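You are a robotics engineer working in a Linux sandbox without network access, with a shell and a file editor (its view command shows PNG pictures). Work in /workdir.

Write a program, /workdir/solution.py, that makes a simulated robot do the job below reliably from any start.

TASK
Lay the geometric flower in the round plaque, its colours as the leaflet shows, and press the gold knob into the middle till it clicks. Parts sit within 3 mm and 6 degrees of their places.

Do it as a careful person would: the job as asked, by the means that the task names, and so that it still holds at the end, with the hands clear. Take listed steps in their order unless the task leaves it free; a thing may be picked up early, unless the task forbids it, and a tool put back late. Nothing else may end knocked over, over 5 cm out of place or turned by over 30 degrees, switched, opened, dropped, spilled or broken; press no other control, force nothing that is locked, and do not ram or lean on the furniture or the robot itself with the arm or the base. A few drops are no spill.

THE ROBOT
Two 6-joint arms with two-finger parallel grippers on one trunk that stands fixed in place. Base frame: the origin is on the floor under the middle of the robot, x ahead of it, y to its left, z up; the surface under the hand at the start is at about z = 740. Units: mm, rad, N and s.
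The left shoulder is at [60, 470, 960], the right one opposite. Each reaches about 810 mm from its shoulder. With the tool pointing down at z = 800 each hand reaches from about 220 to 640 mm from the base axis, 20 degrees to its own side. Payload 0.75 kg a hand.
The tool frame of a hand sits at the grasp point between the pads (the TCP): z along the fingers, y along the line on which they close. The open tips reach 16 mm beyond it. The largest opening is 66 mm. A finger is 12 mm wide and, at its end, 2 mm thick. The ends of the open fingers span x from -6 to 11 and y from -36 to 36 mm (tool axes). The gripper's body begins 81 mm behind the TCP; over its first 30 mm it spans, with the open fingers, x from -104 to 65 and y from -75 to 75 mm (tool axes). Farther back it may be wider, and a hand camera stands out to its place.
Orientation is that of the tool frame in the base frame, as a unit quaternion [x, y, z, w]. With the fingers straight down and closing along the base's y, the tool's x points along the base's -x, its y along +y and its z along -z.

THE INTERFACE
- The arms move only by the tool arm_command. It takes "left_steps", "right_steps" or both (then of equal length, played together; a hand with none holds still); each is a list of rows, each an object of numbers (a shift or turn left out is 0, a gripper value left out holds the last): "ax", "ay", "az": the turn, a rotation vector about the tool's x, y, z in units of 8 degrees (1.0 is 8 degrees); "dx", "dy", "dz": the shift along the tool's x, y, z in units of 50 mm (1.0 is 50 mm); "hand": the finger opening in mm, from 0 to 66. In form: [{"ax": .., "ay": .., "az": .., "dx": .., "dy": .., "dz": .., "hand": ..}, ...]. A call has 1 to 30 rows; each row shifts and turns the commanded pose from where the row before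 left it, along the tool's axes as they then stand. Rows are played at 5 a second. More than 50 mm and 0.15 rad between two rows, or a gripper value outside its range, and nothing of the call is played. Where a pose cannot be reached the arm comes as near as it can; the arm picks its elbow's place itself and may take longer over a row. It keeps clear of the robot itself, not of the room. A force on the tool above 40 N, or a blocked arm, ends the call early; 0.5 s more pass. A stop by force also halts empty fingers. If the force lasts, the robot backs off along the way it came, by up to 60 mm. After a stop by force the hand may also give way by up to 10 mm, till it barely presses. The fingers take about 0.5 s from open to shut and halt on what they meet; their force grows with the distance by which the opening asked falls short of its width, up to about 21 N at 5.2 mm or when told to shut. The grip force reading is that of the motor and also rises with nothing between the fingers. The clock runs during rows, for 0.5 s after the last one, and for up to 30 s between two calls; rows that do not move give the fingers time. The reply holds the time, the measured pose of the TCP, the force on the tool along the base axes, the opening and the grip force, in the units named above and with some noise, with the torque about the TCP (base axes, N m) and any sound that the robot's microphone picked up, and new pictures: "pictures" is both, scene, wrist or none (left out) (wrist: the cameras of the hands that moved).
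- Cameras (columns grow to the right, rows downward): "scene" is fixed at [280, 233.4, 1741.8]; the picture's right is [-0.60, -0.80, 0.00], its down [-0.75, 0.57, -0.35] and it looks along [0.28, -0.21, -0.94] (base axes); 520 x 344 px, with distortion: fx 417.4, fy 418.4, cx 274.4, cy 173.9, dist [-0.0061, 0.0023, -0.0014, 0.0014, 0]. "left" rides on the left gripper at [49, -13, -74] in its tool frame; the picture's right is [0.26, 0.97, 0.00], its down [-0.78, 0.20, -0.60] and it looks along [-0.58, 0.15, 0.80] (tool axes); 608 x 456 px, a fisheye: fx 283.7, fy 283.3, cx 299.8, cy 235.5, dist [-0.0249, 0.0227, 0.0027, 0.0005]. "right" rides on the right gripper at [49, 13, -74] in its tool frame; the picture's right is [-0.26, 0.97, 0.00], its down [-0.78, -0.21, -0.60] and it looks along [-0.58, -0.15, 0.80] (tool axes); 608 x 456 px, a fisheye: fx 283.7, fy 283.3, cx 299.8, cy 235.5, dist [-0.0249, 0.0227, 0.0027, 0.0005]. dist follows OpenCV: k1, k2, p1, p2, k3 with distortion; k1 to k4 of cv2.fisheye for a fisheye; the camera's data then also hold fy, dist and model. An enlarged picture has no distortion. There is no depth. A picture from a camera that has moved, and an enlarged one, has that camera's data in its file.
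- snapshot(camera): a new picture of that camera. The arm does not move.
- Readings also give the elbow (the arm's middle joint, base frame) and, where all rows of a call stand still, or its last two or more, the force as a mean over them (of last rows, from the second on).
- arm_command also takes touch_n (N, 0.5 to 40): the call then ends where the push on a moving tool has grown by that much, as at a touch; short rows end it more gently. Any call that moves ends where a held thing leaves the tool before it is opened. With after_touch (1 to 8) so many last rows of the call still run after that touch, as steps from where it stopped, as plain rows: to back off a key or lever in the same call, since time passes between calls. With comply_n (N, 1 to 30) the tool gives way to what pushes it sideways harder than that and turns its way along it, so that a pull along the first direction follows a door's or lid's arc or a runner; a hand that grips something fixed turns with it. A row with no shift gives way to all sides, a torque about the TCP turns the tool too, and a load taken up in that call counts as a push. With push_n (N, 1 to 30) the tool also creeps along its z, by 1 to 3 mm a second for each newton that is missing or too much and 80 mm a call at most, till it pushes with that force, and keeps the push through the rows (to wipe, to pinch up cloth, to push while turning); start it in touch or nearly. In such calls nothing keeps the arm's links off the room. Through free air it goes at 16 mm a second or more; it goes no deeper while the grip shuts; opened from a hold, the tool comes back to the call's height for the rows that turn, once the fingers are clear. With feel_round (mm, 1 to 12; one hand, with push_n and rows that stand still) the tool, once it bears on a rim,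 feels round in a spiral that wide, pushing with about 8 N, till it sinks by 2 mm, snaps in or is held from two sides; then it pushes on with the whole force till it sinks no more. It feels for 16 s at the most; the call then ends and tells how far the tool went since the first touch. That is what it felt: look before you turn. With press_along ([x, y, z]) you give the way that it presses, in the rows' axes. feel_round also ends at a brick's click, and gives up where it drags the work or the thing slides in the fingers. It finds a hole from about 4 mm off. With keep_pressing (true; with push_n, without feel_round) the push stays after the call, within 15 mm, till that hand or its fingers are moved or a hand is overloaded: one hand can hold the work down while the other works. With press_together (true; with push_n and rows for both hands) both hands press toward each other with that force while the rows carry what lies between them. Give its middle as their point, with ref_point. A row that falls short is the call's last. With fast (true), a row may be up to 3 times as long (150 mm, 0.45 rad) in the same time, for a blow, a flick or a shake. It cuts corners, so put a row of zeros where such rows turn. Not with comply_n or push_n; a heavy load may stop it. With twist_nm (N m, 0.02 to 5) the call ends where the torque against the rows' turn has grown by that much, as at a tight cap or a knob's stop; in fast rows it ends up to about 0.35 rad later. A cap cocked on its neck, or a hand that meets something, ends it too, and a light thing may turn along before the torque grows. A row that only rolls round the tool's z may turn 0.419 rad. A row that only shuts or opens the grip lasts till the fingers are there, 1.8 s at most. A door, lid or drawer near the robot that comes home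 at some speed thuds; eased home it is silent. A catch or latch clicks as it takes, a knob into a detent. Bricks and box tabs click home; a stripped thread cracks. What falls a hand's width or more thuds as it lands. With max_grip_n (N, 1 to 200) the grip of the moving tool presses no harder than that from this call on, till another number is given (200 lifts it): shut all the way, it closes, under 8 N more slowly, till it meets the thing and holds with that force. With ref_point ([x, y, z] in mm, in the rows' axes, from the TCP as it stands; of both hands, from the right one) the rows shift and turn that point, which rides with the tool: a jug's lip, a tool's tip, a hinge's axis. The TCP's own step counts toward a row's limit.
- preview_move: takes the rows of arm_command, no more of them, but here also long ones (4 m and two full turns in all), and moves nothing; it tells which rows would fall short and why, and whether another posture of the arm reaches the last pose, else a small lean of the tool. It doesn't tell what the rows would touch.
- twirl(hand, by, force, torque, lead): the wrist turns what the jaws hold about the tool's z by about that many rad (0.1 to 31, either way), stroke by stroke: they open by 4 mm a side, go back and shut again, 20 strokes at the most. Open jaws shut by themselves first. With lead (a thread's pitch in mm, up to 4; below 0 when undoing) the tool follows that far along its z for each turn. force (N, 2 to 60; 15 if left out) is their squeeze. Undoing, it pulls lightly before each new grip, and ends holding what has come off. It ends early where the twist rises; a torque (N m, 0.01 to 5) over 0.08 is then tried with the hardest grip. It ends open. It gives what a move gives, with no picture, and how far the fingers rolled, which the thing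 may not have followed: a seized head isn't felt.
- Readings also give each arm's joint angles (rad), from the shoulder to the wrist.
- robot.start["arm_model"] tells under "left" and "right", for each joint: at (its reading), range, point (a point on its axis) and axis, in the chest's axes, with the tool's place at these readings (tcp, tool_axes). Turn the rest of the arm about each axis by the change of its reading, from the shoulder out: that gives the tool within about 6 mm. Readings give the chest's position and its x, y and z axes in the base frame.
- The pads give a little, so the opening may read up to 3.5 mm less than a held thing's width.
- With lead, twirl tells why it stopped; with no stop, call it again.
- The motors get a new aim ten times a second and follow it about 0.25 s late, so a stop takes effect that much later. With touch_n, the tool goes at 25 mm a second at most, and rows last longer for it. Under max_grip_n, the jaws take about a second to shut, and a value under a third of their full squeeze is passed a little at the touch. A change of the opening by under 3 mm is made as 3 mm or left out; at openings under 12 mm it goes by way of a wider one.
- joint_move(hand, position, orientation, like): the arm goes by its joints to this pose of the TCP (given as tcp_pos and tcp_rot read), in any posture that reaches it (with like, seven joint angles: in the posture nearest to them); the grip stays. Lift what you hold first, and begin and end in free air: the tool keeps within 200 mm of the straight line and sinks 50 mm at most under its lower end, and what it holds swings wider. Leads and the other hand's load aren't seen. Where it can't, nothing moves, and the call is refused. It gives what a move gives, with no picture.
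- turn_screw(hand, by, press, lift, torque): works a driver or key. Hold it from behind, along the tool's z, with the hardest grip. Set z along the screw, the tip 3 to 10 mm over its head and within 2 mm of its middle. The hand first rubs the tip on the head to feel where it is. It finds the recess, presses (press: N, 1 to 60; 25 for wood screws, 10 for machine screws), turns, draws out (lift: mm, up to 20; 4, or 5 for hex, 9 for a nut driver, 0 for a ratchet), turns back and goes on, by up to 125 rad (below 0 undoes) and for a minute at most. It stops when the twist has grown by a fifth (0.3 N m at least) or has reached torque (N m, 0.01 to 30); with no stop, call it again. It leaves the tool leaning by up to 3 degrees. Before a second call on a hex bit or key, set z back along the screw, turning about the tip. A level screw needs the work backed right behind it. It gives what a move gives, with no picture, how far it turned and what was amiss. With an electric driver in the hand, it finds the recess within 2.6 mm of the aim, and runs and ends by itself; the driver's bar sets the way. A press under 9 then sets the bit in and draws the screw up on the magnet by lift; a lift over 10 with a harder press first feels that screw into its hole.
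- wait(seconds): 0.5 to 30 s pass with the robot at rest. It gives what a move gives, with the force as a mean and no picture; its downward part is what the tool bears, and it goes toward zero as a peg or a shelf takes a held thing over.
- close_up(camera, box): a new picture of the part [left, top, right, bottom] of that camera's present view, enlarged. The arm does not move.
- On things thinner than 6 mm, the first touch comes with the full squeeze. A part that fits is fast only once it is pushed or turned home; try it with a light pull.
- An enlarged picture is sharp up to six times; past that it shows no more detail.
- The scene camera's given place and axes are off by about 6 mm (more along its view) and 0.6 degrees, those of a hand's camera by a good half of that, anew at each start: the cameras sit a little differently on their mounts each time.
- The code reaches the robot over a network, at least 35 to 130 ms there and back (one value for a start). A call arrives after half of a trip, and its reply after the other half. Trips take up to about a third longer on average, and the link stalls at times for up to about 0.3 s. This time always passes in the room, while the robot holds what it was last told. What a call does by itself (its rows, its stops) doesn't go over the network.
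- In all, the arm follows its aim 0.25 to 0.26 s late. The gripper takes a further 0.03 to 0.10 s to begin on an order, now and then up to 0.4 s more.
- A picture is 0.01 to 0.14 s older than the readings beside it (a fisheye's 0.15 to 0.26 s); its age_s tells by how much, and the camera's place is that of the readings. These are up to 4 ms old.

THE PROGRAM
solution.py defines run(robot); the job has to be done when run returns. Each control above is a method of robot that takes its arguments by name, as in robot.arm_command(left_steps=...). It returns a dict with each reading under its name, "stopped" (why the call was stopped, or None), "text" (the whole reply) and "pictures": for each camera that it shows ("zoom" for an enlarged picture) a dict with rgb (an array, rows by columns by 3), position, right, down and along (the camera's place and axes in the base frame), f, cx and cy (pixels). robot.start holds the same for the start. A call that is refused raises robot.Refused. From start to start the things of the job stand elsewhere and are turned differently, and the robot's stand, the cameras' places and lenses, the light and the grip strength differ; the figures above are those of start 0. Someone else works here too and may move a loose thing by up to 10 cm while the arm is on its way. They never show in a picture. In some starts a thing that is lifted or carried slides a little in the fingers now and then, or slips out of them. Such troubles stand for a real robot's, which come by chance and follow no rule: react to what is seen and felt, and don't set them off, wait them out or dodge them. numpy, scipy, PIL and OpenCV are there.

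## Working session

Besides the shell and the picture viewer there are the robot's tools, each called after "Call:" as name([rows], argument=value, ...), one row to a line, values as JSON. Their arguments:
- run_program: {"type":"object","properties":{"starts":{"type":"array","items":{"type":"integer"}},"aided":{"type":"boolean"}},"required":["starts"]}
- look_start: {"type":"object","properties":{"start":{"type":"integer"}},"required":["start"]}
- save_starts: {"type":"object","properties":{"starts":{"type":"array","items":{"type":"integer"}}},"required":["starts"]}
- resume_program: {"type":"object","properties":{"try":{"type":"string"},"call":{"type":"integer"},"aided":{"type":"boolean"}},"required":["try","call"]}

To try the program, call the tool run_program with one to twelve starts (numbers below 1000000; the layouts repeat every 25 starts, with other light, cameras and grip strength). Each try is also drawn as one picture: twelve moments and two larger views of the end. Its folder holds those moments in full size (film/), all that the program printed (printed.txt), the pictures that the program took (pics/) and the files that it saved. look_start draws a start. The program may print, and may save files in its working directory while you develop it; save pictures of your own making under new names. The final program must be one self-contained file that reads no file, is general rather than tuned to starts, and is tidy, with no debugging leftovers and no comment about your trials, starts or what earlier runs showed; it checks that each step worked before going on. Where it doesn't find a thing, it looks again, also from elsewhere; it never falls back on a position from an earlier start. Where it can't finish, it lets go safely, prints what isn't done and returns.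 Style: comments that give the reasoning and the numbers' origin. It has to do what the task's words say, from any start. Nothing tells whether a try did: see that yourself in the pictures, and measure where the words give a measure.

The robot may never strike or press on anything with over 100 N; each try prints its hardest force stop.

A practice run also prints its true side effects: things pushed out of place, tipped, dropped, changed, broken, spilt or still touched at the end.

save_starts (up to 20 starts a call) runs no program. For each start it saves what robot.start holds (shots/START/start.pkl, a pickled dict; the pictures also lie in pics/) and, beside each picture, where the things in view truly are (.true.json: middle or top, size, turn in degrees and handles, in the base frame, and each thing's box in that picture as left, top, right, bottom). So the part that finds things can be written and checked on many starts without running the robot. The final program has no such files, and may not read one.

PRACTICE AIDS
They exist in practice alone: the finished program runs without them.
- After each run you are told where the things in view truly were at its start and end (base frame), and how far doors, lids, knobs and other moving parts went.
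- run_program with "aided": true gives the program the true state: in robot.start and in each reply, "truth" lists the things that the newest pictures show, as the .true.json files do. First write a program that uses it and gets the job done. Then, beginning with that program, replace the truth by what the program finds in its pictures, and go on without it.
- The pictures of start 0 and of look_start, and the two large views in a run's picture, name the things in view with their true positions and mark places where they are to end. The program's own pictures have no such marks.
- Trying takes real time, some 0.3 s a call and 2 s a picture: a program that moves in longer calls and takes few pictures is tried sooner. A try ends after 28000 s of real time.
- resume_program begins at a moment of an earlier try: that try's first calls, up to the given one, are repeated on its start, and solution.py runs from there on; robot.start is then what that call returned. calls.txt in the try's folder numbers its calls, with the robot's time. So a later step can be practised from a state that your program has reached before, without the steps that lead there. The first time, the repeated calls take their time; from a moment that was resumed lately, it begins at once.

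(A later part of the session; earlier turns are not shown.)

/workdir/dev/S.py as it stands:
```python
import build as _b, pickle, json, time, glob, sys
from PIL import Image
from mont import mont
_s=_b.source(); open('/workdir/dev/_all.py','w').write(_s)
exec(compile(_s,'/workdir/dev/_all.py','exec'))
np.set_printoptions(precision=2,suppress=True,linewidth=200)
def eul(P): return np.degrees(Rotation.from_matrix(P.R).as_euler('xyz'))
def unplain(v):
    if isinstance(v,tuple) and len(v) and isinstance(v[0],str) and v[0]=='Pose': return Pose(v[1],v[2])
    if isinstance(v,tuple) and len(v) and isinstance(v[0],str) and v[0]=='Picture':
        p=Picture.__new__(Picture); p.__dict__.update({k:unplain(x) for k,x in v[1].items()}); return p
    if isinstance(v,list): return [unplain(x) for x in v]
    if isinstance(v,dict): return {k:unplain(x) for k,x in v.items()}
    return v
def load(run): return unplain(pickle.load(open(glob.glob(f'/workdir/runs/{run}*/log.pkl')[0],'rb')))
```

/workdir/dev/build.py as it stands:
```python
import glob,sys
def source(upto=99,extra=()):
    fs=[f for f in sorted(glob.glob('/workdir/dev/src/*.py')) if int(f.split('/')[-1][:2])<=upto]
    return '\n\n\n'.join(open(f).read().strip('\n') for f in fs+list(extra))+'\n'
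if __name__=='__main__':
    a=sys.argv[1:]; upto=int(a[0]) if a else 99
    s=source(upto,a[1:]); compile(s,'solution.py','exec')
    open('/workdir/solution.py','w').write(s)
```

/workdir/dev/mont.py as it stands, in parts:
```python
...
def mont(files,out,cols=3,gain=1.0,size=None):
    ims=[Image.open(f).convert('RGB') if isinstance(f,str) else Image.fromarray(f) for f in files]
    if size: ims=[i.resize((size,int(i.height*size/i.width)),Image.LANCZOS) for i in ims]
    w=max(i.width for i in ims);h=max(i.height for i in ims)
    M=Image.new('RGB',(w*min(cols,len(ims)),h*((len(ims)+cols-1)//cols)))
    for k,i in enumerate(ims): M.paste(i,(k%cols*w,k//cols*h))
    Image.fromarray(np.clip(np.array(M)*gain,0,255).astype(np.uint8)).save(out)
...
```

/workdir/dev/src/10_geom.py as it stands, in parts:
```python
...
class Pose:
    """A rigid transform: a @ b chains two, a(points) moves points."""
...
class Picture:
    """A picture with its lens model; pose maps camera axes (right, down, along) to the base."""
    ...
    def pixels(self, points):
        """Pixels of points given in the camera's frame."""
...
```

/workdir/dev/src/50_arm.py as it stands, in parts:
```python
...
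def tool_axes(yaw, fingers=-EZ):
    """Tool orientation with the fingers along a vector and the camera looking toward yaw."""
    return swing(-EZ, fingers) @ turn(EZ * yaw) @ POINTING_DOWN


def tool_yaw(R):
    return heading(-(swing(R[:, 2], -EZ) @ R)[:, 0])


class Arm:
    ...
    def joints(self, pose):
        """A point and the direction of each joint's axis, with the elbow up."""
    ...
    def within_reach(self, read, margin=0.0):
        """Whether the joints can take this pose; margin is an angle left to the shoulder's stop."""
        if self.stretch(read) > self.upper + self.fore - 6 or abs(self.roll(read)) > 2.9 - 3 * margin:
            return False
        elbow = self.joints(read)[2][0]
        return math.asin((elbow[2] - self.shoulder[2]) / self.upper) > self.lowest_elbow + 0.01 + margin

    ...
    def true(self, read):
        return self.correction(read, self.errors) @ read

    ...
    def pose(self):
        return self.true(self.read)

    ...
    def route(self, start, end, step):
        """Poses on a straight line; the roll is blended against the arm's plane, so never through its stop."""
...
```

```bash
cd /workdir; cat dev/src/30_plaque.py dev/src/50_arm.py
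```

```text
def peak_offsets(response, steps):
    """Place and height of each row's highest peak, refined by a parabola."""
    rows = np.arange(len(response))
    k = np.clip(response.argmax(1), 1, len(steps) - 2)
    a, b, c = (response[rows, k + d] for d in (-1, 0, 1))
    fine = np.clip(0.5 * (a - c) / np.minimum(a - 2 * b + c, -1e-9), -1, 1)
    return steps[k] + fine * (steps[1] - steps[0]), b, k


def solve_pose(picture, pose, points, tangents, seen, weights, slack, prior=None):
    """Gauss-Newton steps that lay model edges on the pixels where they were seen.

    Misses are reckoned in mm at the thing and count less and less beyond slack. prior(pose) gives
    further rows (jacobian, residual) for a shift and a turn about the pose's origin.
    """
    for _ in range(4):
        x = pose(points)
        uv = picture.pixels(x)
        t = picture.pixels(x + 0.1 * tangents @ pose.R.T) - uv
        n = np.c_[t[:, 1], -t[:, 0]] / (np.linalg.norm(t, axis=1, keepdims=True) + 1e-9)
        g = np.stack([((picture.pixels(x + 0.01 * e) - uv) * n).sum(1) * 100 for e in np.eye(3)], 1)
        scale = np.linalg.norm(g, axis=1) + 1e-9
        miss = ((seen - uv) * n).sum(1) / scale
        jac = np.c_[g, np.cross(x - pose.p, g)] / scale[:, None]
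        w = weights / (1 + (miss / slack) ** 2) ** 2
        h = jac.T @ (jac * w[:, None]) + np.diag([1e-3] * 3 + [1.0] * 3)
        b = jac.T @ (w * miss)
        if prior:
            pj, pr = prior(pose)
            h, b = h + pj.T @ pj, b + pj.T @ pr
        step = np.linalg.solve(h, b)
        pose = Pose(turn(step[3:]) @ pose.R, pose.p + step[:3])
    return pose, miss


def plaque_edges():
    """Sample points with tangents: pocket rims (dark to white), then the middles of grout lines."""
    rims, lines = [], []
    for outline, place in POCKETS:
        corners = place(lifted(outline))
        for a, b in zip(corners, np.roll(corners, -1, 0)):
            rims += [(p, unit(b - a)) for p in along_edge(a, b, 3.5, 1.8)]
    for k in range(24):
        ray = level(k * SIXTH / 4)
        spans = {0: [(84, 96), (103, 117)], 2: [(26, 52)]}.get(k % 4, [(62, 75), (82, 96), (103, 117)])
        for start, end in spans:
            lines += [(p, ray) for p in along_edge(ray * start, ray * end, 4, 0)]
    for k in range(6):
        for radius, degrees in ((78.5, (7, 10, 13)), (99.45, (3, 6, 9, 12)), (55.1, (20, 24))):
            for a in k * SIXTH + np.radians(np.r_[degrees, -np.array(degrees)]):
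                lines.append((radius * level(a), level(a + math.pi / 2)))
    both = np.array(rims + lines)
    return both[:, 0], both[:, 1], np.arange(len(both)) >= len(rims)


PLAQUE_POINTS, PLAQUE_TANGENTS, IS_GROUT = plaque_edges()


def fit_plaque(picture, pose, reaches=(4, 2.5, 1.5, 0.8, 0.6), prior=None):
    """Pose of the plaque's top in the camera's frame, and the number of edge points that agree.

    White grout is bright in all three channels and every tile is dark in one, so the darkest
    channel shows the lines best.
    """
    white = picture.rgb.min(2).astype(np.float32)
    normals = np.cross(PLAQUE_TANGENTS, EZ)
    pitch, pad = 0.15, 10
    for reach in reaches:
        steps = pitch * np.arange(-int(reach / pitch) - pad, int(reach / pitch) + pad + 1)
        profile = picture.sample(white, pose(PLAQUE_POINTS[:, None] + normals[:, None] * steps[:, None]))
        profile = cv2.GaussianBlur(profile, (13, 1), 1.7)

        def at(k):
            return profile[:, pad + k:profile.shape[1] - pad + k]

        ridge = at(0) + (at(3) + at(-3)) / 2 - at(9) - at(-9) - abs(at(9) - at(-9)) / 2
        response = np.where(IS_GROUT[:, None], ridge / 2, at(2) - at(-2))
        offset, strength, k = peak_offsets(response, steps[pad:-pad])
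        crest = profile[np.arange(len(k)), k + pad + np.where(IS_GROUT, 0, 6)]
        bright = np.percentile(crest, 90) + 1
        good = (strength > 0.05 * bright) & (crest > 0.55 * bright)
        if good.sum() < 30:
            return pose, 0
        seen = picture.pixels(pose(PLAQUE_POINTS + normals * offset[:, None]))
        weights = good * np.where(IS_GROUT, 0.4, 1.0)
        pose, miss = solve_pose(picture, pose, PLAQUE_POINTS, PLAQUE_TANGENTS, seen, weights, 0.1 + 0.4 * reach, prior)
    distance = np.linalg.norm(pose.p)
    return pose, int((good & (abs(miss) < max(0.25, 0.4 * distance / picture.focal[0]))).sum())


def tile_features(rgb):
    """Blue-yellow, green and brightness, such that the light's strength drops out."""
    r, g, b = np.moveaxis(np.log(rgb + 8), -1, 0)
    return np.stack([np.clip(b - r, -0.6, 0.4), 2 * np.clip(g - (r + b) / 2, -0.1, 0.25), 0.6 * (r + g + b) / 3], -1)


def draw_plaque(yaw, pitch):
    """The mosaic from above, in flat colours."""
    half = int(PLAQUE_RADIUS / pitch)
    x, y = np.meshgrid(*[np.arange(-half, half + 1) * pitch] * 2)
    r, beside = np.hypot(x, y), abs(wrap(np.arctan2(y, x) - yaw, SIXTH)) > SIXTH / 4
    green, blue, olive, pocket = (100, 116, 100), (90, 105, 113), (112, 107, 66), (78, 72, 66)
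    rgb = np.zeros(x.shape + (3,), np.uint8)
    rgb[:] = blue
    rgb[(r < 55) | ((r > 99) & beside)] = green
    rgb[(r > 78) & (r < 99)] = olive
    for outline, place in POCKETS:
        corners = (Pose.flat(0, 0, 0, yaw) @ place)(lifted(outline))[:, :2] / pitch + half
        cv2.fillConvexPoly(rgb, np.round(corners * 16).astype(np.int32), pocket, cv2.LINE_AA, 4)
    features = tile_features(cv2.GaussianBlur(rgb.astype(np.float32), (0, 0), 0.8))
    inside = r < PLAQUE_RADIUS - 5
    return ((features - features[inside].mean(0)) * inside[..., None]).astype(np.float32)


def search_plaque(picture, z, xs, ys, pitch=2.5):
    """Best match of the drawn mosaic with the plaque's middle in these ranges, as a base pose."""
    margin = np.array([-1, 1]) * (PLAQUE_RADIUS + pitch)
    view = TopView(picture, picture.pose.inv() @ Pose.flat(0, 0, z), xs + margin, ys + margin, pitch)
    lit = (view.rgb.max(2) > 0.45 * np.percentile(view.rgb.max(2), 90)).astype(np.float32)[..., None]
    features = tile_features(view.rgb)
    mean = cv2.GaussianBlur(features * lit, (0, 0), 25 / pitch) / (cv2.GaussianBlur(lit, (0, 0), 25 / pitch)[..., None] + 1e-3)
    features = (np.clip(features - mean, -0.3, 0.3) * lit).astype(np.float32)
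    best = None
    for yaw in np.arange(15) * SIXTH / 15:
        drawn = draw_plaque(yaw, pitch)
        _, score, _, (column, row) = cv2.minMaxLoc(cv2.matchTemplate(features, drawn, cv2.TM_CCORR))
        if best is None or score > best[0]:
            half = len(drawn) // 2
            best = score, Pose.flat(*view.place(column + half, row + half), z, yaw)
    return best[1]
class Trouble(Exception):
    """A step did not go as planned."""


POINTING_DOWN = np.diag([-1.0, 1.0, -1.0])


def swing(start, end):
    """The shortest rotation from one unit vector to another."""
    axis = np.cross(start, end)
    return turn(axis * math.atan2(np.linalg.norm(axis), start @ end) / (np.linalg.norm(axis) + 1e-12))


def tool_axes(yaw, fingers=-EZ):
    """Tool orientation with the fingers along a vector and the camera looking toward yaw."""
    return swing(-EZ, fingers) @ turn(EZ * yaw) @ POINTING_DOWN


def tool_yaw(R):
    return heading(-(swing(R[:, 2], -EZ) @ R)[:, 0])


class Arm:
    def __init__(self, robot, side):
        self.robot, self.side = robot, side
        start = robot.start
        model = start["arm_model"][side]
        points = np.array(model["point"])
        self.shoulder = points[1] + start["chest position"]
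        self.upper, self.fore, self.hand = (
            np.linalg.norm(b - a) for a, b in ((points[1], points[3]), (points[3], points[5]), (points[5], model["tcp"])))
        upper_arm = unit(points[3] - points[1])
        self.lowest_elbow = math.asin(upper_arm[2]) - (model["range"][1][1] - model["at"][1])
        self.errors = np.zeros(15)
        self.take(start)
        self.aim = self.read
        self.mount = self.read.inv() @ Picture(start["pictures"][side]).pose

    def take(self, reply):
        self.reply = reply
        self.read = Pose(Rotation.from_quat(reply[self.side + "_tcp_rot"]).as_matrix(), reply[self.side + "_tcp_pos"])
        self.width = reply[self.side + "_width"]
        self.force = np.array(reply[self.side + "_contact_force"])

    def wrist(self, pose):
        return pose.p - self.hand * pose.R[:, 2]

    def stretch(self, pose):
        return np.linalg.norm(self.wrist(pose) - self.shoulder)

    def bearing(self, point):
        return heading(np.asarray(point)[:2] - self.shoulder[:2])

    def roll(self, pose):
        return wrap(tool_yaw(pose.R) - self.bearing(self.wrist(pose)))

    def joints(self, pose):
        """A point and the direction of each joint's axis, with the elbow up."""
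        wrist = self.wrist(pose)
        span = self.stretch(pose)
        out = (wrist - self.shoulder) / span
        across = unit(np.cross(EZ, out))
        along = min((span ** 2 + self.upper ** 2 - self.fore ** 2) / (2 * span), self.upper - 1)
        elbow = self.shoulder + along * out + math.sqrt(self.upper ** 2 - along ** 2) * np.cross(out, across)
        forearm, fingers = unit(wrist - elbow), pose.R[:, 2]
        return [(self.shoulder, EZ), (self.shoulder, across), (elbow, across),
                (wrist, forearm), (wrist, unit(np.cross(forearm, fingers))), (wrist, fingers)]

    def within_reach(self, read, margin=0.0):
        """Whether the joints can take this pose; margin is an angle left to the shoulder's stop."""
        if self.stretch(read) > self.upper + self.fore - 6 or abs(self.roll(read)) > 2.9 - 3 * margin:
            return False
        elbow = self.joints(read)[2][0]
        return math.asin((elbow[2] - self.shoulder[2]) / self.upper) > self.lowest_elbow + 0.01 + margin

    def reaches(self, pose, margin=0.04):
        return self.within_reach(self.reading(pose), margin)

    def reaching(self, point, yaw=None, margin=0.06):
        """The most upright tool pose at this point, leaning outward as far as it has to; or None."""
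        out = self.bearing(point)
        for lean in np.radians(np.arange(0, 41, 2)):
            fingers = math.sin(lean) * level(out) - math.cos(lean) * EZ
            pose = Pose(tool_axes(out if yaw is None else yaw, fingers), point)
            if self.reaches(pose, margin):
                return pose
        return None

    def correction(self, read, errors):
        fix = Pose(p=errors[6:9])
        for (point, axis), angle in zip(self.joints(read), errors[:6]):
            R = turn(axis * angle)
            fix = fix @ Pose(R, point - R @ point)
        return fix

    def true(self, read):
        return self.correction(read, self.errors) @ read

    def reading(self, pose):
        read = pose
        for _ in range(4):
            read = self.correction(read, self.errors).inv() @ pose
        return read

    def camera_mount(self, errors):
        return Pose(turn(errors[9:12]) @ self.mount.R, self.mount.p + errors[12:15])

    @property
    def pose(self):
        return self.true(self.read)

    @property
    def lag(self):
        return self.read.p - self.aim.p

    def route(self, start, end, step):
        """Poses on a straight line; the roll is blended against the arm's plane, so never through its stop."""
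        rolls = self.roll(start), self.roll(end)
        lean = turn_vector(swing(start.R[:, 2], end.R[:, 2]))
        swung = abs(wrap(self.bearing(self.wrist(end)) - self.bearing(self.wrist(start))) + rolls[1] - rolls[0])
        count = max(1, math.ceil(np.linalg.norm(end.p - start.p) / step), math.ceil(math.hypot(swung, np.linalg.norm(lean)) / 0.115))
        poses = []
        for s in np.arange(1, count + 1) / count:
            p, fingers = start.p + s * (end.p - start.p), turn(s * lean) @ start.R[:, 2]
            yaw = self.bearing(p - self.hand * fingers) + rolls[0] + s * (rolls[1] - rolls[0])
            poses.append(Pose(tool_axes(yaw, fingers), p))
        return poses

    def play(self, aims, grip=None, rest=0, **options):
        """Send the arm through these aims, one a row."""
        rows, last = [], self.aim
        for aim in aims:
            step = last.inv() @ aim
            spin = turn_vector(step.R)
            parts = max(1, math.ceil(np.linalg.norm(spin) / 0.145), math.ceil(np.linalg.norm(step.p) / 48))
            for k in range(parts):
                values = np.r_[turn(-spin * k / parts) @ step.p / 50, np.degrees(spin) / 8] / parts
                rows.append(dict(zip(("dx", "dy", "dz", "ax", "ay", "az"), map(float, values))))
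            last = aim
        rows += [{"dx": 0.0} for _ in range(rest)]
        if grip is not None:
            rows[0]["hand"] = float(grip)
        for k in range(0, len(rows), 30):
            self.take(self.robot.arm_command(**{self.side + "_steps": rows[k:k + 30]}, **options))
            if self.reply["stopped"]:
                self.aim = self.read
                raise Trouble(self.reply["stopped"])
        self.aim = last

    def move(self, *poses, step=35, grip=None, rest=0):
        aims = [self.aim]
        for pose in poses:
            aims += self.route(aims[-1], self.reading(pose), step)
        self.play(aims[1:], grip, rest)

    def set_grip(self, width):
        self.play([], width, rest=2)

    def look(self, box=None):
        """A picture of the hand's camera; its pose is the true one as far as it is known."""
        if box is None:
            picture = Picture(self.robot.snapshot(camera=self.side)["pictures"][self.side])
        else:
            picture = Picture(self.robot.close_up(camera=self.side, box=box)["pictures"]["zoom"])
        picture.read = picture.pose @ self.mount.inv()
        picture.tool = self.true(picture.read)
        picture.pose = picture.tool @ self.camera_mount(self.errors)
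        return picture
```

```bash
cd /workdir; cat dev/src/55_calib.py dev/x1.py; cat runs/009_start1/calls.txt | head -20; cat runs/009_start1/printed.txt | head -30
```

```text
TABLE_Z = 740.0
PLAQUE_Z = TABLE_Z + PLAQUE_HEIGHT
FINGERTIP = np.array([0.0, 0.0, 16.0])


def nearest_turn(pose, yaw):
    """The same plaque pose, turned by sixths so that its yaw is nearest to this one."""
    return pose @ Pose.flat(0, 0, 0, SIXTH * round(wrap(yaw - pose.yaw) / SIXTH))


def see_plaque(picture, expected, ranges=(25, 130)):
    """The plaque's pose in the base frame as this picture has it, or None."""
    to_camera = picture.pose.inv()
    for span in ranges:
        guess = expected
        if span:
            guess = search_plaque(picture, expected.p[2], *(expected.p[k] + np.array([-span, span]) for k in (0, 1)))
        pose, agree = fit_plaque(picture, to_camera @ guess, (5, 4, 4, 2.5, 1.5, 0.8, 0.6) if span else (3, 2, 1.2, 0.8, 0.6))
        found = picture.pose @ pose
        if agree >= 130 and found.tilt < 0.15 and abs(found.p[2] - expected.p[2]) < 25:
            return nearest_turn(found, expected.yaw)
    return None


def fit_errors(arm, views, touch, plaque):
    """Joint offsets, base shift and camera mount that make all views agree on one plaque pose."""
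    spread = np.r_[[0.04] * 6, [6.0] * 3, 0.007, 0.007, 0.001, [3.0] * 3]

    def misses(errors):
        mount, out = arm.camera_mount(errors), []
        for read, seen in views:
            camera = arm.correction(read, errors) @ read @ mount
            expected = plaque @ seen.inv()
            out += [(camera.p - expected.p) / 0.5, turn_vector(camera.R @ expected.R.T) / 0.002]
        tip = (arm.correction(touch, errors) @ touch)(FINGERTIP)
        return np.concatenate(out + [[(tip[2] - plaque.p[2]) / 0.1], errors / spread])

    fit = least_squares(misses, arm.errors, x_scale=spread, loss="soft_l1", f_scale=2)
    return fit.x, fit.fun[:6 * len(views)].reshape(-1, 6)
def T_of(t): return Pose.flat(*t['centre'], math.radians(t['yaw']))
def calibrate(arm, plaque):
    views = []
    b = arm.bearing(plaque.p); out = level(b); side = level(b + math.pi / 2)
    d = np.linalg.norm((plaque.p - arm.shoulder)[:2]); c = plaque.p - out * max(0, d - 545)
    for a, s, h, roll, lean in ((-40, 0, 130, 0, 0), (0, 60, 90, -2.0, 0), (20, 0, 80, 0, 0.25), (0, -60, 90, 2.0, 0), (-70, 0, 60, 0.6, -0.1), (0, 0, 60, -0.6, 0)):
        arm.move(Pose(tool_axes(b + roll, unit(-EZ + out * lean)), c + a * out + s * side + h * EZ), rest=3)
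        pic = arm.look(); seen = see_plaque(pic, plaque)
        if seen: views.append((pic.read, pic.pose.inv() @ seen)); last = seen
    spots = [last(89 * level(k * SIXTH)) for k in range(6)]
    spot = min(spots, key=lambda p: np.linalg.norm(p - arm.shoulder))
    top = arm.reaching(spot + EZ * 16, margin=0.1)
    arm.move(top.shifted(EZ * 30), grip=0); arm.move(top.shifted(-EZ * 16), step=5, rest=3)
    print('touch lag', f1(arm.lag), f1(arm.force)); touch = arm.read
    pic = arm.look(); seen = see_plaque(pic, plaque)
    if seen: views.append((pic.read, pic.pose.inv() @ seen))
    arm.move(top.shifted(EZ * 80))
    arm.errors, res = fit_errors(arm, views, touch, plaque)
    print(arm.side, len(views), 'dq', f2(np.degrees(arm.errors[:6])), 'shift', f1(arm.errors[6:9]), 'cam', f2(np.degrees(arm.errors[9:12])), f1(arm.errors[12:]), 'res', f2(res.std(0)))
    return abs(res).max() < 8 and abs(arm.errors[6:9]).max() < 25
def run(robot):
    robot = Spy(robot); arms = {s: Arm(robot, s) for s in ('left', 'right')}
    park = lambda a: a.move(Pose(tool_axes(0), [330, a.shoulder[1] * 1.05, 950]), grip=66)
    try:
        for a in arms.values(): park(a)
        def world():
            r = robot.snapshot(camera='scene'); things = r['truth']
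            things = things['things'] if isinstance(things, dict) else things
            return things, T_of([t for t in things if t['name'] == 'round plaque'][0]).shifted(EZ * 11)
        for a in arms.values():
            for k in range(3):
                things, plaque = world(); a.errors[:] = 0
                ok = calibrate(a, plaque); park(a)
                if ok: break
        a = arms['right']; before = a.read
        r = robot.joint_move(hand='right', position=a.read.p.tolist(), orientation=Rotation.from_matrix(a.read.R).as_quat().tolist()); a.take(r); print('joint_move', f1(a.read.p - before.p), r['time_s']); a.aim = before
        things, plaque = world()
        keep('world', things=things, plaque=plaque, scene=Picture(robot.snapshot(camera='scene')['pictures']['scene']))
        for name in ('yellow petal', 'teal petal', 'gold knob', 'blue petal', 'green petal'):
            a = arms['right' if name[0] in 'b' or name == 'green petal' else 'left']
            park(arms['left' if a.side == 'right' else 'right'])
            ts = sorted([t for t in things if t['name'] == name], key=lambda t: np.linalg.norm(np.array(t['centre']) - a.shoulder))
            for n, t in enumerate(ts[::-1]):
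                P = T_of(t); yaw = P.yaw if name != 'gold knob' else a.bearing(P.p)
                if abs(wrap(yaw - a.bearing(P.p))) > math.pi / 2: yaw += math.pi
                G = a.reaching(P.p + EZ * 16, yaw, 0.08)
                for h in (70, 28):
                    a.move(G.shifted(EZ * h), grip=66 if h > 50 else 52, rest=3)
                    keep('loose', name=name, truth=t, pic=a.look(), zoom=a.look([200, 110, 400, 310]), width=a.width)
                if n < len(ts) - 1: a.move(G.shifted(EZ * 70)); continue
                if a.side == 'right': G = G.shifted(P.R[:, 0] * 8 * SIGN)
                a.move(G.shifted(-a.lag), step=8, rest=2); print(name, 'err', f1(a.pose.p - G.p))
                keep('at', name=name, truth=t, pic=a.look(), zoom=a.look([200, 110, 400, 310]), width=a.width)
                a.set_grip(0); print('width', a.width, a.reply[a.side + '_grip_force'])
                a.move(G.shifted(EZ * 70), rest=3)
                keep('held', name=name, truth=t, pic=a.look(), zoom=a.look([200, 110, 400, 310]), width=a.width)
                spot = plaque.p - level(a.bearing(plaque.p)) * 75
                H = a.reaching(spot + EZ * 20).shifted(EZ * 50)
                a.move(H, H.shifted(-EZ * 42), rest=3)
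                keep('over', name=name, truth=t, pic=a.look(), zoom=a.look([200, 110, 400, 310]), width=a.width)
                a.move(H, G.shifted(EZ * 70), G.shifted(EZ * 20)); a.move(G.shifted(-EZ * 6), step=6); a.set_grip(52); a.move(G.shifted(EZ * 80))
    finally: dump()
SIGN = 1
1 1.8 s arm_command
   STOPPED 1 arm_command stopped in row 6 (left hand): the force on the tool passed its limit at 58 N (the readings are from after the stop); the commanded pose is now the measured one
   TEXT 1 ['stops so far: 1, the hardest at 58 N']
Traceback (most recent call last):
  File "solution.py", line 556, in run
    for a in arms.values(): park(a)
                            ~~~~^^^
  File "solution.py", line 554, in <lambda>
    park = lambda a: a.move(Pose(tool_axes(0), [330, a.shoulder[1] * 1.05, 950]), grip=66)
                     ~~~~~~^^^^^^^^^^^^^^^^^^^^^^^^^^^^^^^^^^^^^^^^^^^^^^^^^^^^^^^^^^^^^^^
  File "solution.py", line 446, in move
    self.play(aims[1:], grip, rest)
    ~~~~~~~~~^^^^^^^^^^^^^^^^^^^^^^
  File "solution.py", line 439, in play
    raise Trouble(self.reply["stopped"])
<run_path>.Trouble: stopped in row 6 (left hand): the force on the tool passed its limit at 58 N (the readings are from after the stop); the commanded pose is now the measured one
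```

View /workdir/runs/009_start1/film.png

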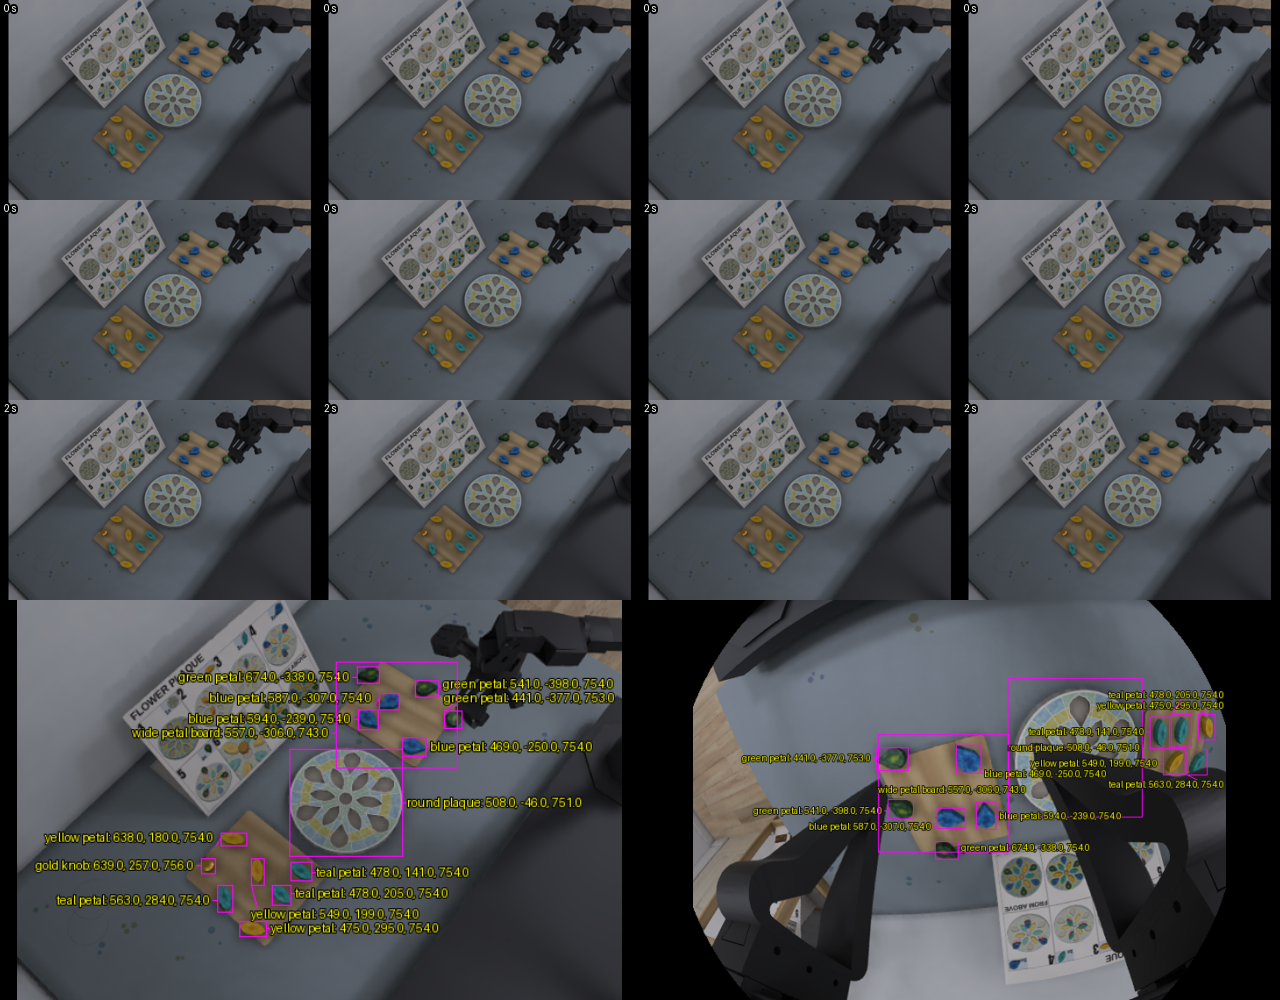

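```bash
cd /workdir/dev; cat > t.py <<'E'
from S import *
for n in range(20):
    s=pickle.load(open(f'/workdir/shots/{n}/start.pkl','rb'))
    o=f'{n:2d} '
    for side in ('left','right'):
        R=Rotation.from_quat(s[side+'_tcp_rot']).as_matrix()
        o+=f"{side[0]} {np.round(s[side+'_tcp_pos'])} yaw {math.degrees(tool_yaw(R)):5.0f} f {np.round(R[:,2],1)} el {np.round(s[side+'_elbow'])} | "
    print(o, np.round(s['pictures']['scene']['position']))
E
python3 t.py; ls /workdir/shots/1/pics /workdir/runs/009_start1 /workdir/runs/009_start1/*; cat mont.py
```

```text
 0 l [ 333.  115. 1008.] yaw    -0 f [-0.  0. -1.] el [ 153.  350. 1225.] | r [ 261. -123. 1078.] yaw     0 f [-0. -0. -1.] el [ 113. -379. 1247.] |  [ 280.  233. 1742.]
 1 l [ 265.  639. 1047.] yaw     0 f [-0. -0. -1.] el [  37.  451. 1264.] | r [ 354. -222. 1065.] yaw     0 f [-0. -0. -1.] el [ 127. -414. 1253.] |  [ 214.  345. 1907.]
 2 l [ 306.  178. 1062.] yaw    -0 f [-0.  0. -1.] el [ 115.  405. 1254.] | r [ 280.  -68. 1083.] yaw     0 f [-0. -0. -1.] el [ 141. -321. 1215.] |  [ 169.  291. 2132.]
 3 l [ 325.  139. 1018.] yaw    -0 f [-0.  0. -1.] el [ 140.  370. 1238.] | r [ 333. -114.  979.] yaw     0 f [-0. -0. -1.] el [ 155. -347. 1224.] |  [ 246. -723. 1394.]
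 4 l [ 275.   90. 1055.] yaw    -0 f [-0.  0. -1.] el [ 129.  347. 1232.] | r [ 318. -152. 1020.] yaw     0 f [-0. -0. -1.] el [ 132. -382. 1244.] |  [ 286. -117. 1812.]
 5 l [ 317.  156. 1066.] yaw    -0 f [-0.  0. -1.] el [ 129.  385. 1246.] | r [ 315. -159. 1083.] yaw     0 f [-0. -0. -1.] el [ 128. -387. 1247.] |  [ 140.  107. 2096.]
 6 l [ 316.  159. 1047.] yaw    -0 f [-0.  0. -1.] el [ 127.  389. 1247.] | r [ 277.  -82. 1070.] yaw     0 f [-0. -0. -1.] el [ 133. -338. 1226.] |  [ 130.   14. 2086.]
 7 l [ 330.  126. 1001.] yaw    -0 f [-0.  0. -1.] el [ 147.  359. 1231.] | r [ 323. -142. 1051.] yaw     0 f [-0. -0. -1.] el [ 137. -374. 1240.] |  [ 320.  226. 1762.]
 8 l [ 262.  644. 1069.] yaw     0 f [-0. -0. -1.] el [  37.  451. 1264.] | r [ 330. -124.  989.] yaw     0 f [-0. -0. -1.] el [ 149. -356. 1229.] |  [ 378. -664. 1660.]
 9 l [384. 231. 983.] yaw    -0 f [-0.  0. -1.] el [ 150.  404. 1245.] | r [ 276.  -85. 1070.] yaw     0 f [-0. -0. -1.] el [ 132. -341. 1228.] |  [ 156. -300. 2094.]
10 l [ 301.  186. 1085.] yaw    -0 f [-0.  0. -1.] el [ 110.  411. 1256.] | r [ 327. -132.  995.] yaw     0 f [-0. -0. -1.] el [ 144. -363. 1234.] |  [ 162.   34. 2105.]
11 l [406. 199. 978.] yaw    -0 f [-0.  0. -1.] el [ 176.  379. 1228.] | r [ 379. -174.  997.] yaw     0 f [-0. -0. -1.] el [ 163. -374. 1232.] |  [ 236. -172. 1759.]
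12 l [ 327.  134. 1038.] yaw    -0 f [-0.  0. -1.] el [ 142.  366. 1236.] | r [339. -93. 991.] yaw     0 f [-0. -0. -1.] el [ 163. -331. 1212.] |  [ 312.  108. 1759.]
13 l [ 338.   99. 1001.] yaw    -0 f [-0.  0. -1.] el [ 160.  336. 1216.] | r [ 374. -183.  997.] yaw     0 f [-0. -0. -1.] el [ 157. -382. 1236.] |  [ 235.  128. 1792.]
14 l [ 363.  205. 1052.] yaw    -0 f [-0.  0. -1.] el [ 140.  401. 1247.] | r [ 389. -146.  977.] yaw     0 f [-0. -0. -1.] el [ 180. -353. 1216.] |  [ 282. -208. 1751.]
15 l [ 332.  120. 1009.] yaw    -0 f [-0.  0. -1.] el [ 151.  353. 1228.] | r [ 368. -197.  995.] yaw     0 f [-0. -0. -1.] el [ 148. -392. 1242.] |  [ 125. -118. 2084.]
16 l [ 342.   84. 1023.] yaw    -0 f [-0.  0. -1.] el [ 168.  323. 1206.] | r [ 267. -110. 1062.] yaw     0 f [-0. -0. -1.] el [ 119. -367. 1242.] |  [ 246.   70. 1829.]
17 l [371. 254. 982.] yaw    -0 f [-0.  0. -1.] el [ 134.  419. 1252.] | r [345. -70. 990.] yaw     0 f [-0. -0. -1.] el [ 173. -312. 1196.] |  [ 313. -242. 1707.]
18 l [ 411.  254. 1028.] yaw    -0 f [-0.  0. -1.] el [ 158.  409. 1243.] | r [ 281.  -67. 1070.] yaw     0 f [-0. -0. -1.] el [ 141. -323. 1216.] |  [ 233. -103. 1771.]
19 l [ 326.  136. 1015.] yaw    -0 f [-0.  0. -1.] el [ 141.  368. 1237.] | r [ 328. -129. 1053.] yaw     0 f [-0. -0. -1.] el [ 145. -362. 1233.] |  [ 287. -239. 1726.]
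/workdir/runs/009_start1/calls.txt
/workdir/runs/009_start1/film.png
/workdir/runs/009_start1/log.pkl
/workdir/runs/009_start1/printed.txt
/workdir/runs/009_start1/solution.py

/workdir/runs/009_start1:
calls.txt
film
film.png
log.pkl
pics
printed.txt
solution.py

/workdir/runs/009_start1/film:
00_0s.png
01_0s.png
02_0s.png
03_0s.png
04_0s.png
05_0s.png
06_2s.png
07_2s.png
08_2s.png
09_2s.png
10_2s.png
11_2s.png

/workdir/runs/009_start1/pics:
000_left.json
000_left.png
000_right.json
000_right.png
000_scene.json
000_scene.png

/workdir/shots/1/pics:
000_left.json
000_left.png
000_left.true.json
000_right.json
000_right.png
000_right.true.json
000_scene.json
000_scene.png
000_scene.true.json
import sys,numpy as np
from PIL import Image
def mont(files,out,cols=3,gain=1.0,size=None):
    ims=[Image.open(f).convert('RGB') if isinstance(f,str) else Image.fromarray(f) for f in files]
    if size: ims=[i.resize((size,int(i.height*size/i.width)),Image.LANCZOS) for i in ims]
    w=max(i.width for i in ims);h=max(i.height for i in ims)
    M=Image.new('RGB',(w*min(cols,len(ims)),h*((len(ims)+cols-1)//cols)))
    for k,i in enumerate(ims): M.paste(i,(k%cols*w,k//cols*h))
    Image.fromarray(np.clip(np.array(M)*gain,0,255).astype(np.uint8)).save(out)
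if __name__=='__main__': mont(sys.argv[3:],'/workdir/dev/m.png',int(sys.argv[1]),float(sys.argv[2]))
```

```bash
cd /workdir/dev; python3 mont.py 2 1.5 ../shots/1/pics/000_left.png ../shots/8/pics/000_left.png ../shots/8/pics/000_scene.png ../shots/3/pics/000_scene.png; python3 - <<'E'
from S import *
s=pickle.load(open(f'/workdir/shots/1/start.pkl','rb'))
print(s['text'][:1500]); print(s['arm_model']['left'])
class R: start=s
a=Arm(R,'left')
for p in a.route(a.aim,Pose(tool_axes(0), [330, 493, 950]),35): print(p.p, math.degrees(tool_yaw(p.R)), a.within_reach(p), a.joints(p)[2][0])
E
```

```text
time_s: 0.0
left_tcp_pos: [265.1, 638.8, 1047.2]
left_tcp_rot: [0.0, 1.0, -0.007, -0.008]
left_contact_force: [0.1, 0.1, -0.2]
left_wrist_torque: [0.0, 0.04, 0.03]
left_width: 66.0
left_grip_force: 0.0
left_joint angles: [-0.688, -0.293, 0.0, 1.922, 0.0, 1.534, -0.688]
left_elbow: [37.0, 451.0, 1264.1]
right_tcp_pos: [353.7, -222.3, 1065.2]
right_tcp_rot: [-0.001, 1.0, -0.004, -0.005]
right_contact_force: [-1.2, 0.1, -0.1]
right_wrist_torque: [0.0, 0.02, 0.0]
right_width: 66.0
right_grip_force: 0.0
right_joint angles: [0.702, 0.094, 0.0, 1.438, 0.0, 1.625, 0.698]
right_elbow: [127.0, -413.7, 1253.0]
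chest position: [-0.2, 0.2, 960.2]
chest axes: [[1.0, 0.0004, 0.0], [-0.0004, 1.0, 0.0], [0.0, 0.0, 1.0]]
{'at': [-0.68766, -0.29269, 0.0, 1.92196, -0.00035, 1.53362, -0.68801], 'range': [[-3.05433, 3.05433], [-1.81514, 1.22173], [0.0, 0.0], [0.03491, 3.10669], [-3.05433, 3.05433], [-1.8326, 2.19911], [-3.05433, 3.05433]], 'point': [[60.0, 470.0, -48.1], [60.0, 470.0, 0.0], [60.0, 470.0, 0.0], [37.2, 451.3, 304.4], [191.5, 578.0, 292.7], [268.6, 641.4, 286.9], [266.9, 640.0, 182.2]], 'axis': [[0.0, 0.0, -1.0], [-0.6347, 0.7727, 0.0], [0.0, 0.0, 0.0], [-0.6347, 0.7727, 0.0], [-0.7714, -0.6336, 0.0584], [-0.6347, 0.7727, 0.0003], [0.0167, 0.0133, 0.9998]], 'slides': [False, False, False, False, False, False, False], 'tcp': [265.4, 638.7, 87.2], 'tool_axes': [[-0.9999, -0.0003, 0.0159], [-0.0005, 0.9999, -0.0133], [-0.0159, -0.0133, -0.9998]]}
[ 275.92  614.5  1031.  ] 0.1749166248364763 True [  30.93  450.85 1264.04]
[ 286.73  590.2  1014.8 ] 0.1241089604052966 True [  27.63  453.09 1263.85]
[297.55 565.9  998.6 ] -0.04149498467764847 True [  27.93  457.27 1264.08]
[308.37 541.6  982.4 ] -0.19709176897575734 True [  32.43  462.27 1264.69]
[319.18 517.3  966.2 ] -0.21911793725089138 True [  41.34  466.82 1265.45]
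[330. 493. 950.] 2.501188201502752e-11 True [  54.43  469.75 1265.98]
```

View /workdir/dev/m.png

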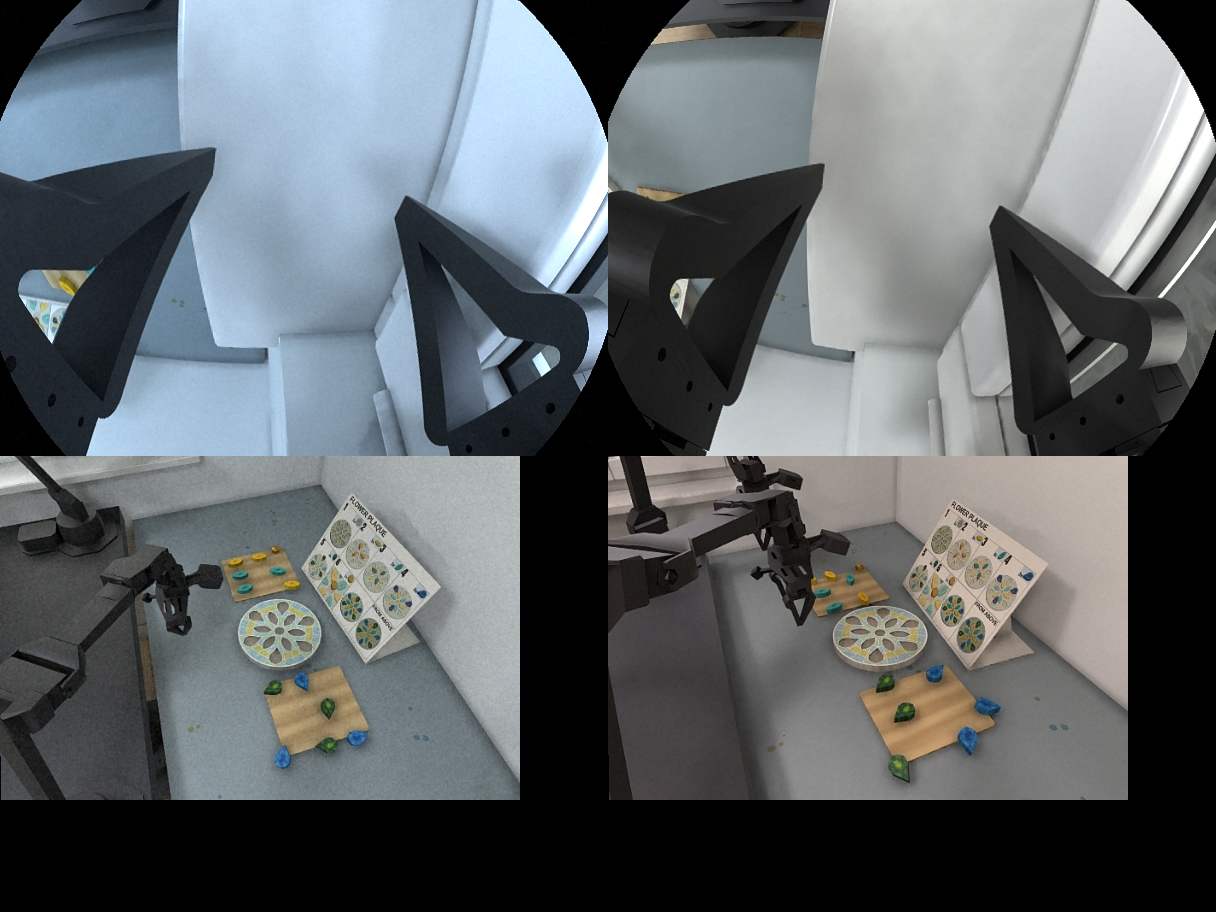

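```bash
cd /workdir/dev; python3 - <<'E'
from S import *
from scipy.optimize import least_squares
def ray(p,uv):
    f=lambda d: p.pixels(np.array([math.sin(np.hypot(*d)+1e-9)/(np.hypot(*d)+1e-9)*d[0],math.sin(np.hypot(*d)+1e-9)/(np.hypot(*d)+1e-9)*d[1],math.cos(np.hypot(*d))]))-uv
    d=least_squares(f,(np.array(uv)-p.middle)/p.focal).x; a=np.hypot(*d)
    return p.pose.R@np.array([math.sin(a)/a*d[0],math.sin(a)/a*d[1],math.cos(a)])
for n,uvs in ((1,[(180,60),(183,130),(205,310)]),(8,[(215,60),(208,130),(203,310)])):
    s=pickle.load(open(f'/workdir/shots/{n}/start.pkl','rb')); p=Picture(s['pictures']['left'])
    for uv in uvs:
        r=ray(p,uv); print(n,p.pose.p,[ (p.pose.p+r*(z-p.pose.p[2])/r[2]).round() for z in (990,960,930)])
s=pickle.load(open(f'/workdir/shots/8/start.pkl','rb')); p=Picture(s['pictures']['scene'])
for uv in ((130,14),(195,2)):
    r=ray(p,uv); print(p.pose.p,[ (p.pose.p+r*(z-p.pose.p[2])/r[2]).round() for z in (990,960,930)])
for n,uvs in ((8,((320,28),(135,62))),(3,((285,68),(130,105)))):
  s=pickle.load(open(f'/workdir/shots/{n}/start.pkl','rb')); p=Picture(s['pictures']['scene'])
  for uv in uvs:
    r=ray(p,uv); print(n,'table corner',(p.pose.p+r*(740-p.pose.p[2])/r[2]).round())
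import json
for n in range(20):
    t=json.load(open(f'/workdir/shots/{n}/pics/000_scene.true.json')); t=t['things'] if isinstance(t,dict) else t
    d={}
    for x in t: d.setdefault(x['name'],[]).append(x['centre'])
    L=np.array(sum([d.get(k,[]) for k in ('yellow petal','teal petal','gold knob')],[])); R=np.array(sum([d.get(k,[]) for k in ('blue petal','green petal')],[]))
    print(n,'plaque',d['round plaque'][0][:2],'L',len(L),L.min(0)[:2],L.max(0)[:2],'dist',np.linalg.norm(L[:,:2]-[60,470],axis=1).max().round(),'R',len(R),R.min(0)[:2],R.max(0)[:2],'dist',np.sort(np.linalg.norm(R[:,:2]-[60,-470],axis=1)).round())
E
python3 - <<'E'
import sys; sys.path.insert(0,'/workdir/dev')
from mont import mont
mont([f'/workdir/shots/{n}/pics/000_scene.png' for n in range(20)],'/workdir/dev/m.png',4,1.4,400)
E
```

```text
1 [ 217.7  626.7 1122.8] [array([227., 570., 990.]), array([229., 558., 960.]), array([232., 545., 930.])]
1 [ 217.7  626.7 1122.8] [array([262., 577., 990.]), array([272., 566., 960.]), array([283., 555., 930.])]
1 [ 217.7  626.7 1122.8] [array([398., 598., 990.]), array([438., 591., 960.]), array([479., 585., 930.])]
8 [ 213.7  632.1 1144.3] [array([222., 587., 990.]), array([224., 578., 960.]), array([226., 570., 930.])]
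8 [ 213.7  632.1 1144.3] [array([263., 590., 990.]), array([273., 582., 960.]), array([282., 574., 930.])]
8 [ 213.7  632.1 1144.3] [array([424., 596., 990.]), array([464., 590., 960.]), array([505., 583., 930.])]
[ 378.1 -663.6 1660. ] [array([265., 569., 990.]), array([260., 625., 960.]), array([255., 680., 930.])]
[ 378.1 -663.6 1660. ] [array([483., 578., 990.]), array([488., 633., 960.]), array([493., 689., 930.])]
8 table corner [1003.  667.  740.]
8 table corner [215. 670. 740.]
3 table corner [930. 665. 740.]
3 table corner [276. 602. 740.]
0 plaque [558.0, -5.0] L 7 [468. 158.] [653. 334.] dist 659.0 R 6 [ 475. -378.] [ 663. -181.] dist [447. 499. 506. 568. 593. 644.]
1 plaque [508.0, -46.0] L 7 [475. 141.] [639. 295.] dist 647.0 R 6 [ 441. -398.] [ 674. -239.] dist [392. 464. 486. 552. 582. 628.]
2 plaque [523.0, 111.0] L 7 [470. 302.] [657. 462.] dist 612.0 R 6 [ 425. -259.] [676. -82.] dist [422. 541. 597. 611. 661. 681.]
3 plaque [558.0, -5.0] L 7 [463. 165.] [644. 362.] dist 601.0 R 6 [ 433. -378.] [ 669. -172.] dist [384. 482. 526. 530. 626. 627.]
4 plaque [488.0, -53.0] L 7 [478. 108.] [640. 310.] dist 684.0 R 6 [ 458. -418.] [ 670. -247.] dist [403. 469. 494. 524. 613. 620.]
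5 plaque [558.0, -55.0] L 7 [375. 113.] [658. 314.] dist 695.0 R 6 [ 461. -409.] [ 655. -231.] dist [406. 445. 482. 550. 551. 601.]
6 plaque [558.0, -5.0] L 7 [470. 164.] [653. 327.] dist 632.0 R 6 [ 436. -375.] [ 624. -183.] dist [388. 490. 514. 567. 580. 627.]
7 plaque [558.0, -5.0] L 7 [478. 189.] [661. 364.] dist 610.0 R 6 [ 441. -367.] [ 670. -179.] dist [406. 478. 561. 575. 584. 653.]
8 plaque [583.0, -59.0] L 7 [528. 111.] [682. 290.] dist 718.0 R 6 [ 477. -426.] [ 673. -233.] dist [421. 506. 529. 580. 585. 615.]
9 plaque [558.0, 45.0] L 7 [472. 236.] [634. 416.] dist 598.0 R 6 [ 420. -330.] [ 659. -128.] dist [392. 519. 564. 609. 610. 615.]
10 plaque [558.0, 45.0] L 7 [477. 223.] [629. 364.] dist 618.0 R 6 [ 436. -328.] [ 657. -151.] dist [405. 491. 504. 546. 586. 667.]
11 plaque [561.0, -17.0] L 7 [386. 204.] [645. 347.] dist 642.0 R 6 [ 421. -369.] [ 678. -242.] dist [382. 450. 477. 525. 633. 639.]
12 plaque [558.0, 8.0] L 7 [475. 186.] [657. 338.] dist 611.0 R 6 [ 483. -358.] [ 670. -176.] dist [438. 492. 513. 587. 636. 673.]
13 plaque [516.0, -12.0] L 7 [399. 169.] [651. 354.] dist 663.0 R 6 [ 479. -346.] [ 664. -201.] dist [442. 488. 518. 547. 616. 617.]
14 plaque [547.0, 45.0] L 7 [478. 241.] [673. 415.] dist 644.0 R 6 [ 452. -293.] [ 671. -140.] dist [431. 510. 533. 554. 638. 666.]
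15 plaque [540.0, 0.0] L 7 [478. 191.] [639. 320.] dist 632.0 R 6 [ 461. -371.] [ 660. -197.] dist [416. 482. 528. 536. 561. 650.]
16 plaque [543.0, -48.0] L 7 [387. 141.] [659. 326.] dist 652.0 R 6 [ 421. -407.] [ 675. -254.] dist [375. 455. 489. 496. 618. 644.]
17 plaque [554.0, 42.0] L 7 [478. 241.] [647. 369.] dist 600.0 R 6 [ 476. -309.] [ 671. -141.] dist [473. 501. 530. 591. 618. 678.]
18 plaque [552.0, 43.0] L 7 [469. 215.] [620. 383.] dist 615.0 R 6 [ 469. -325.] [ 672. -143.] dist [499. 509. 580. 582. 608. 689.]
19 plaque [558.0, -5.0] L 7 [472. 151.] [648. 325.] dist 640.0 R 6 [ 472. -368.] [ 670. -177.] dist [425. 454. 516. 547. 588. 646.]
```

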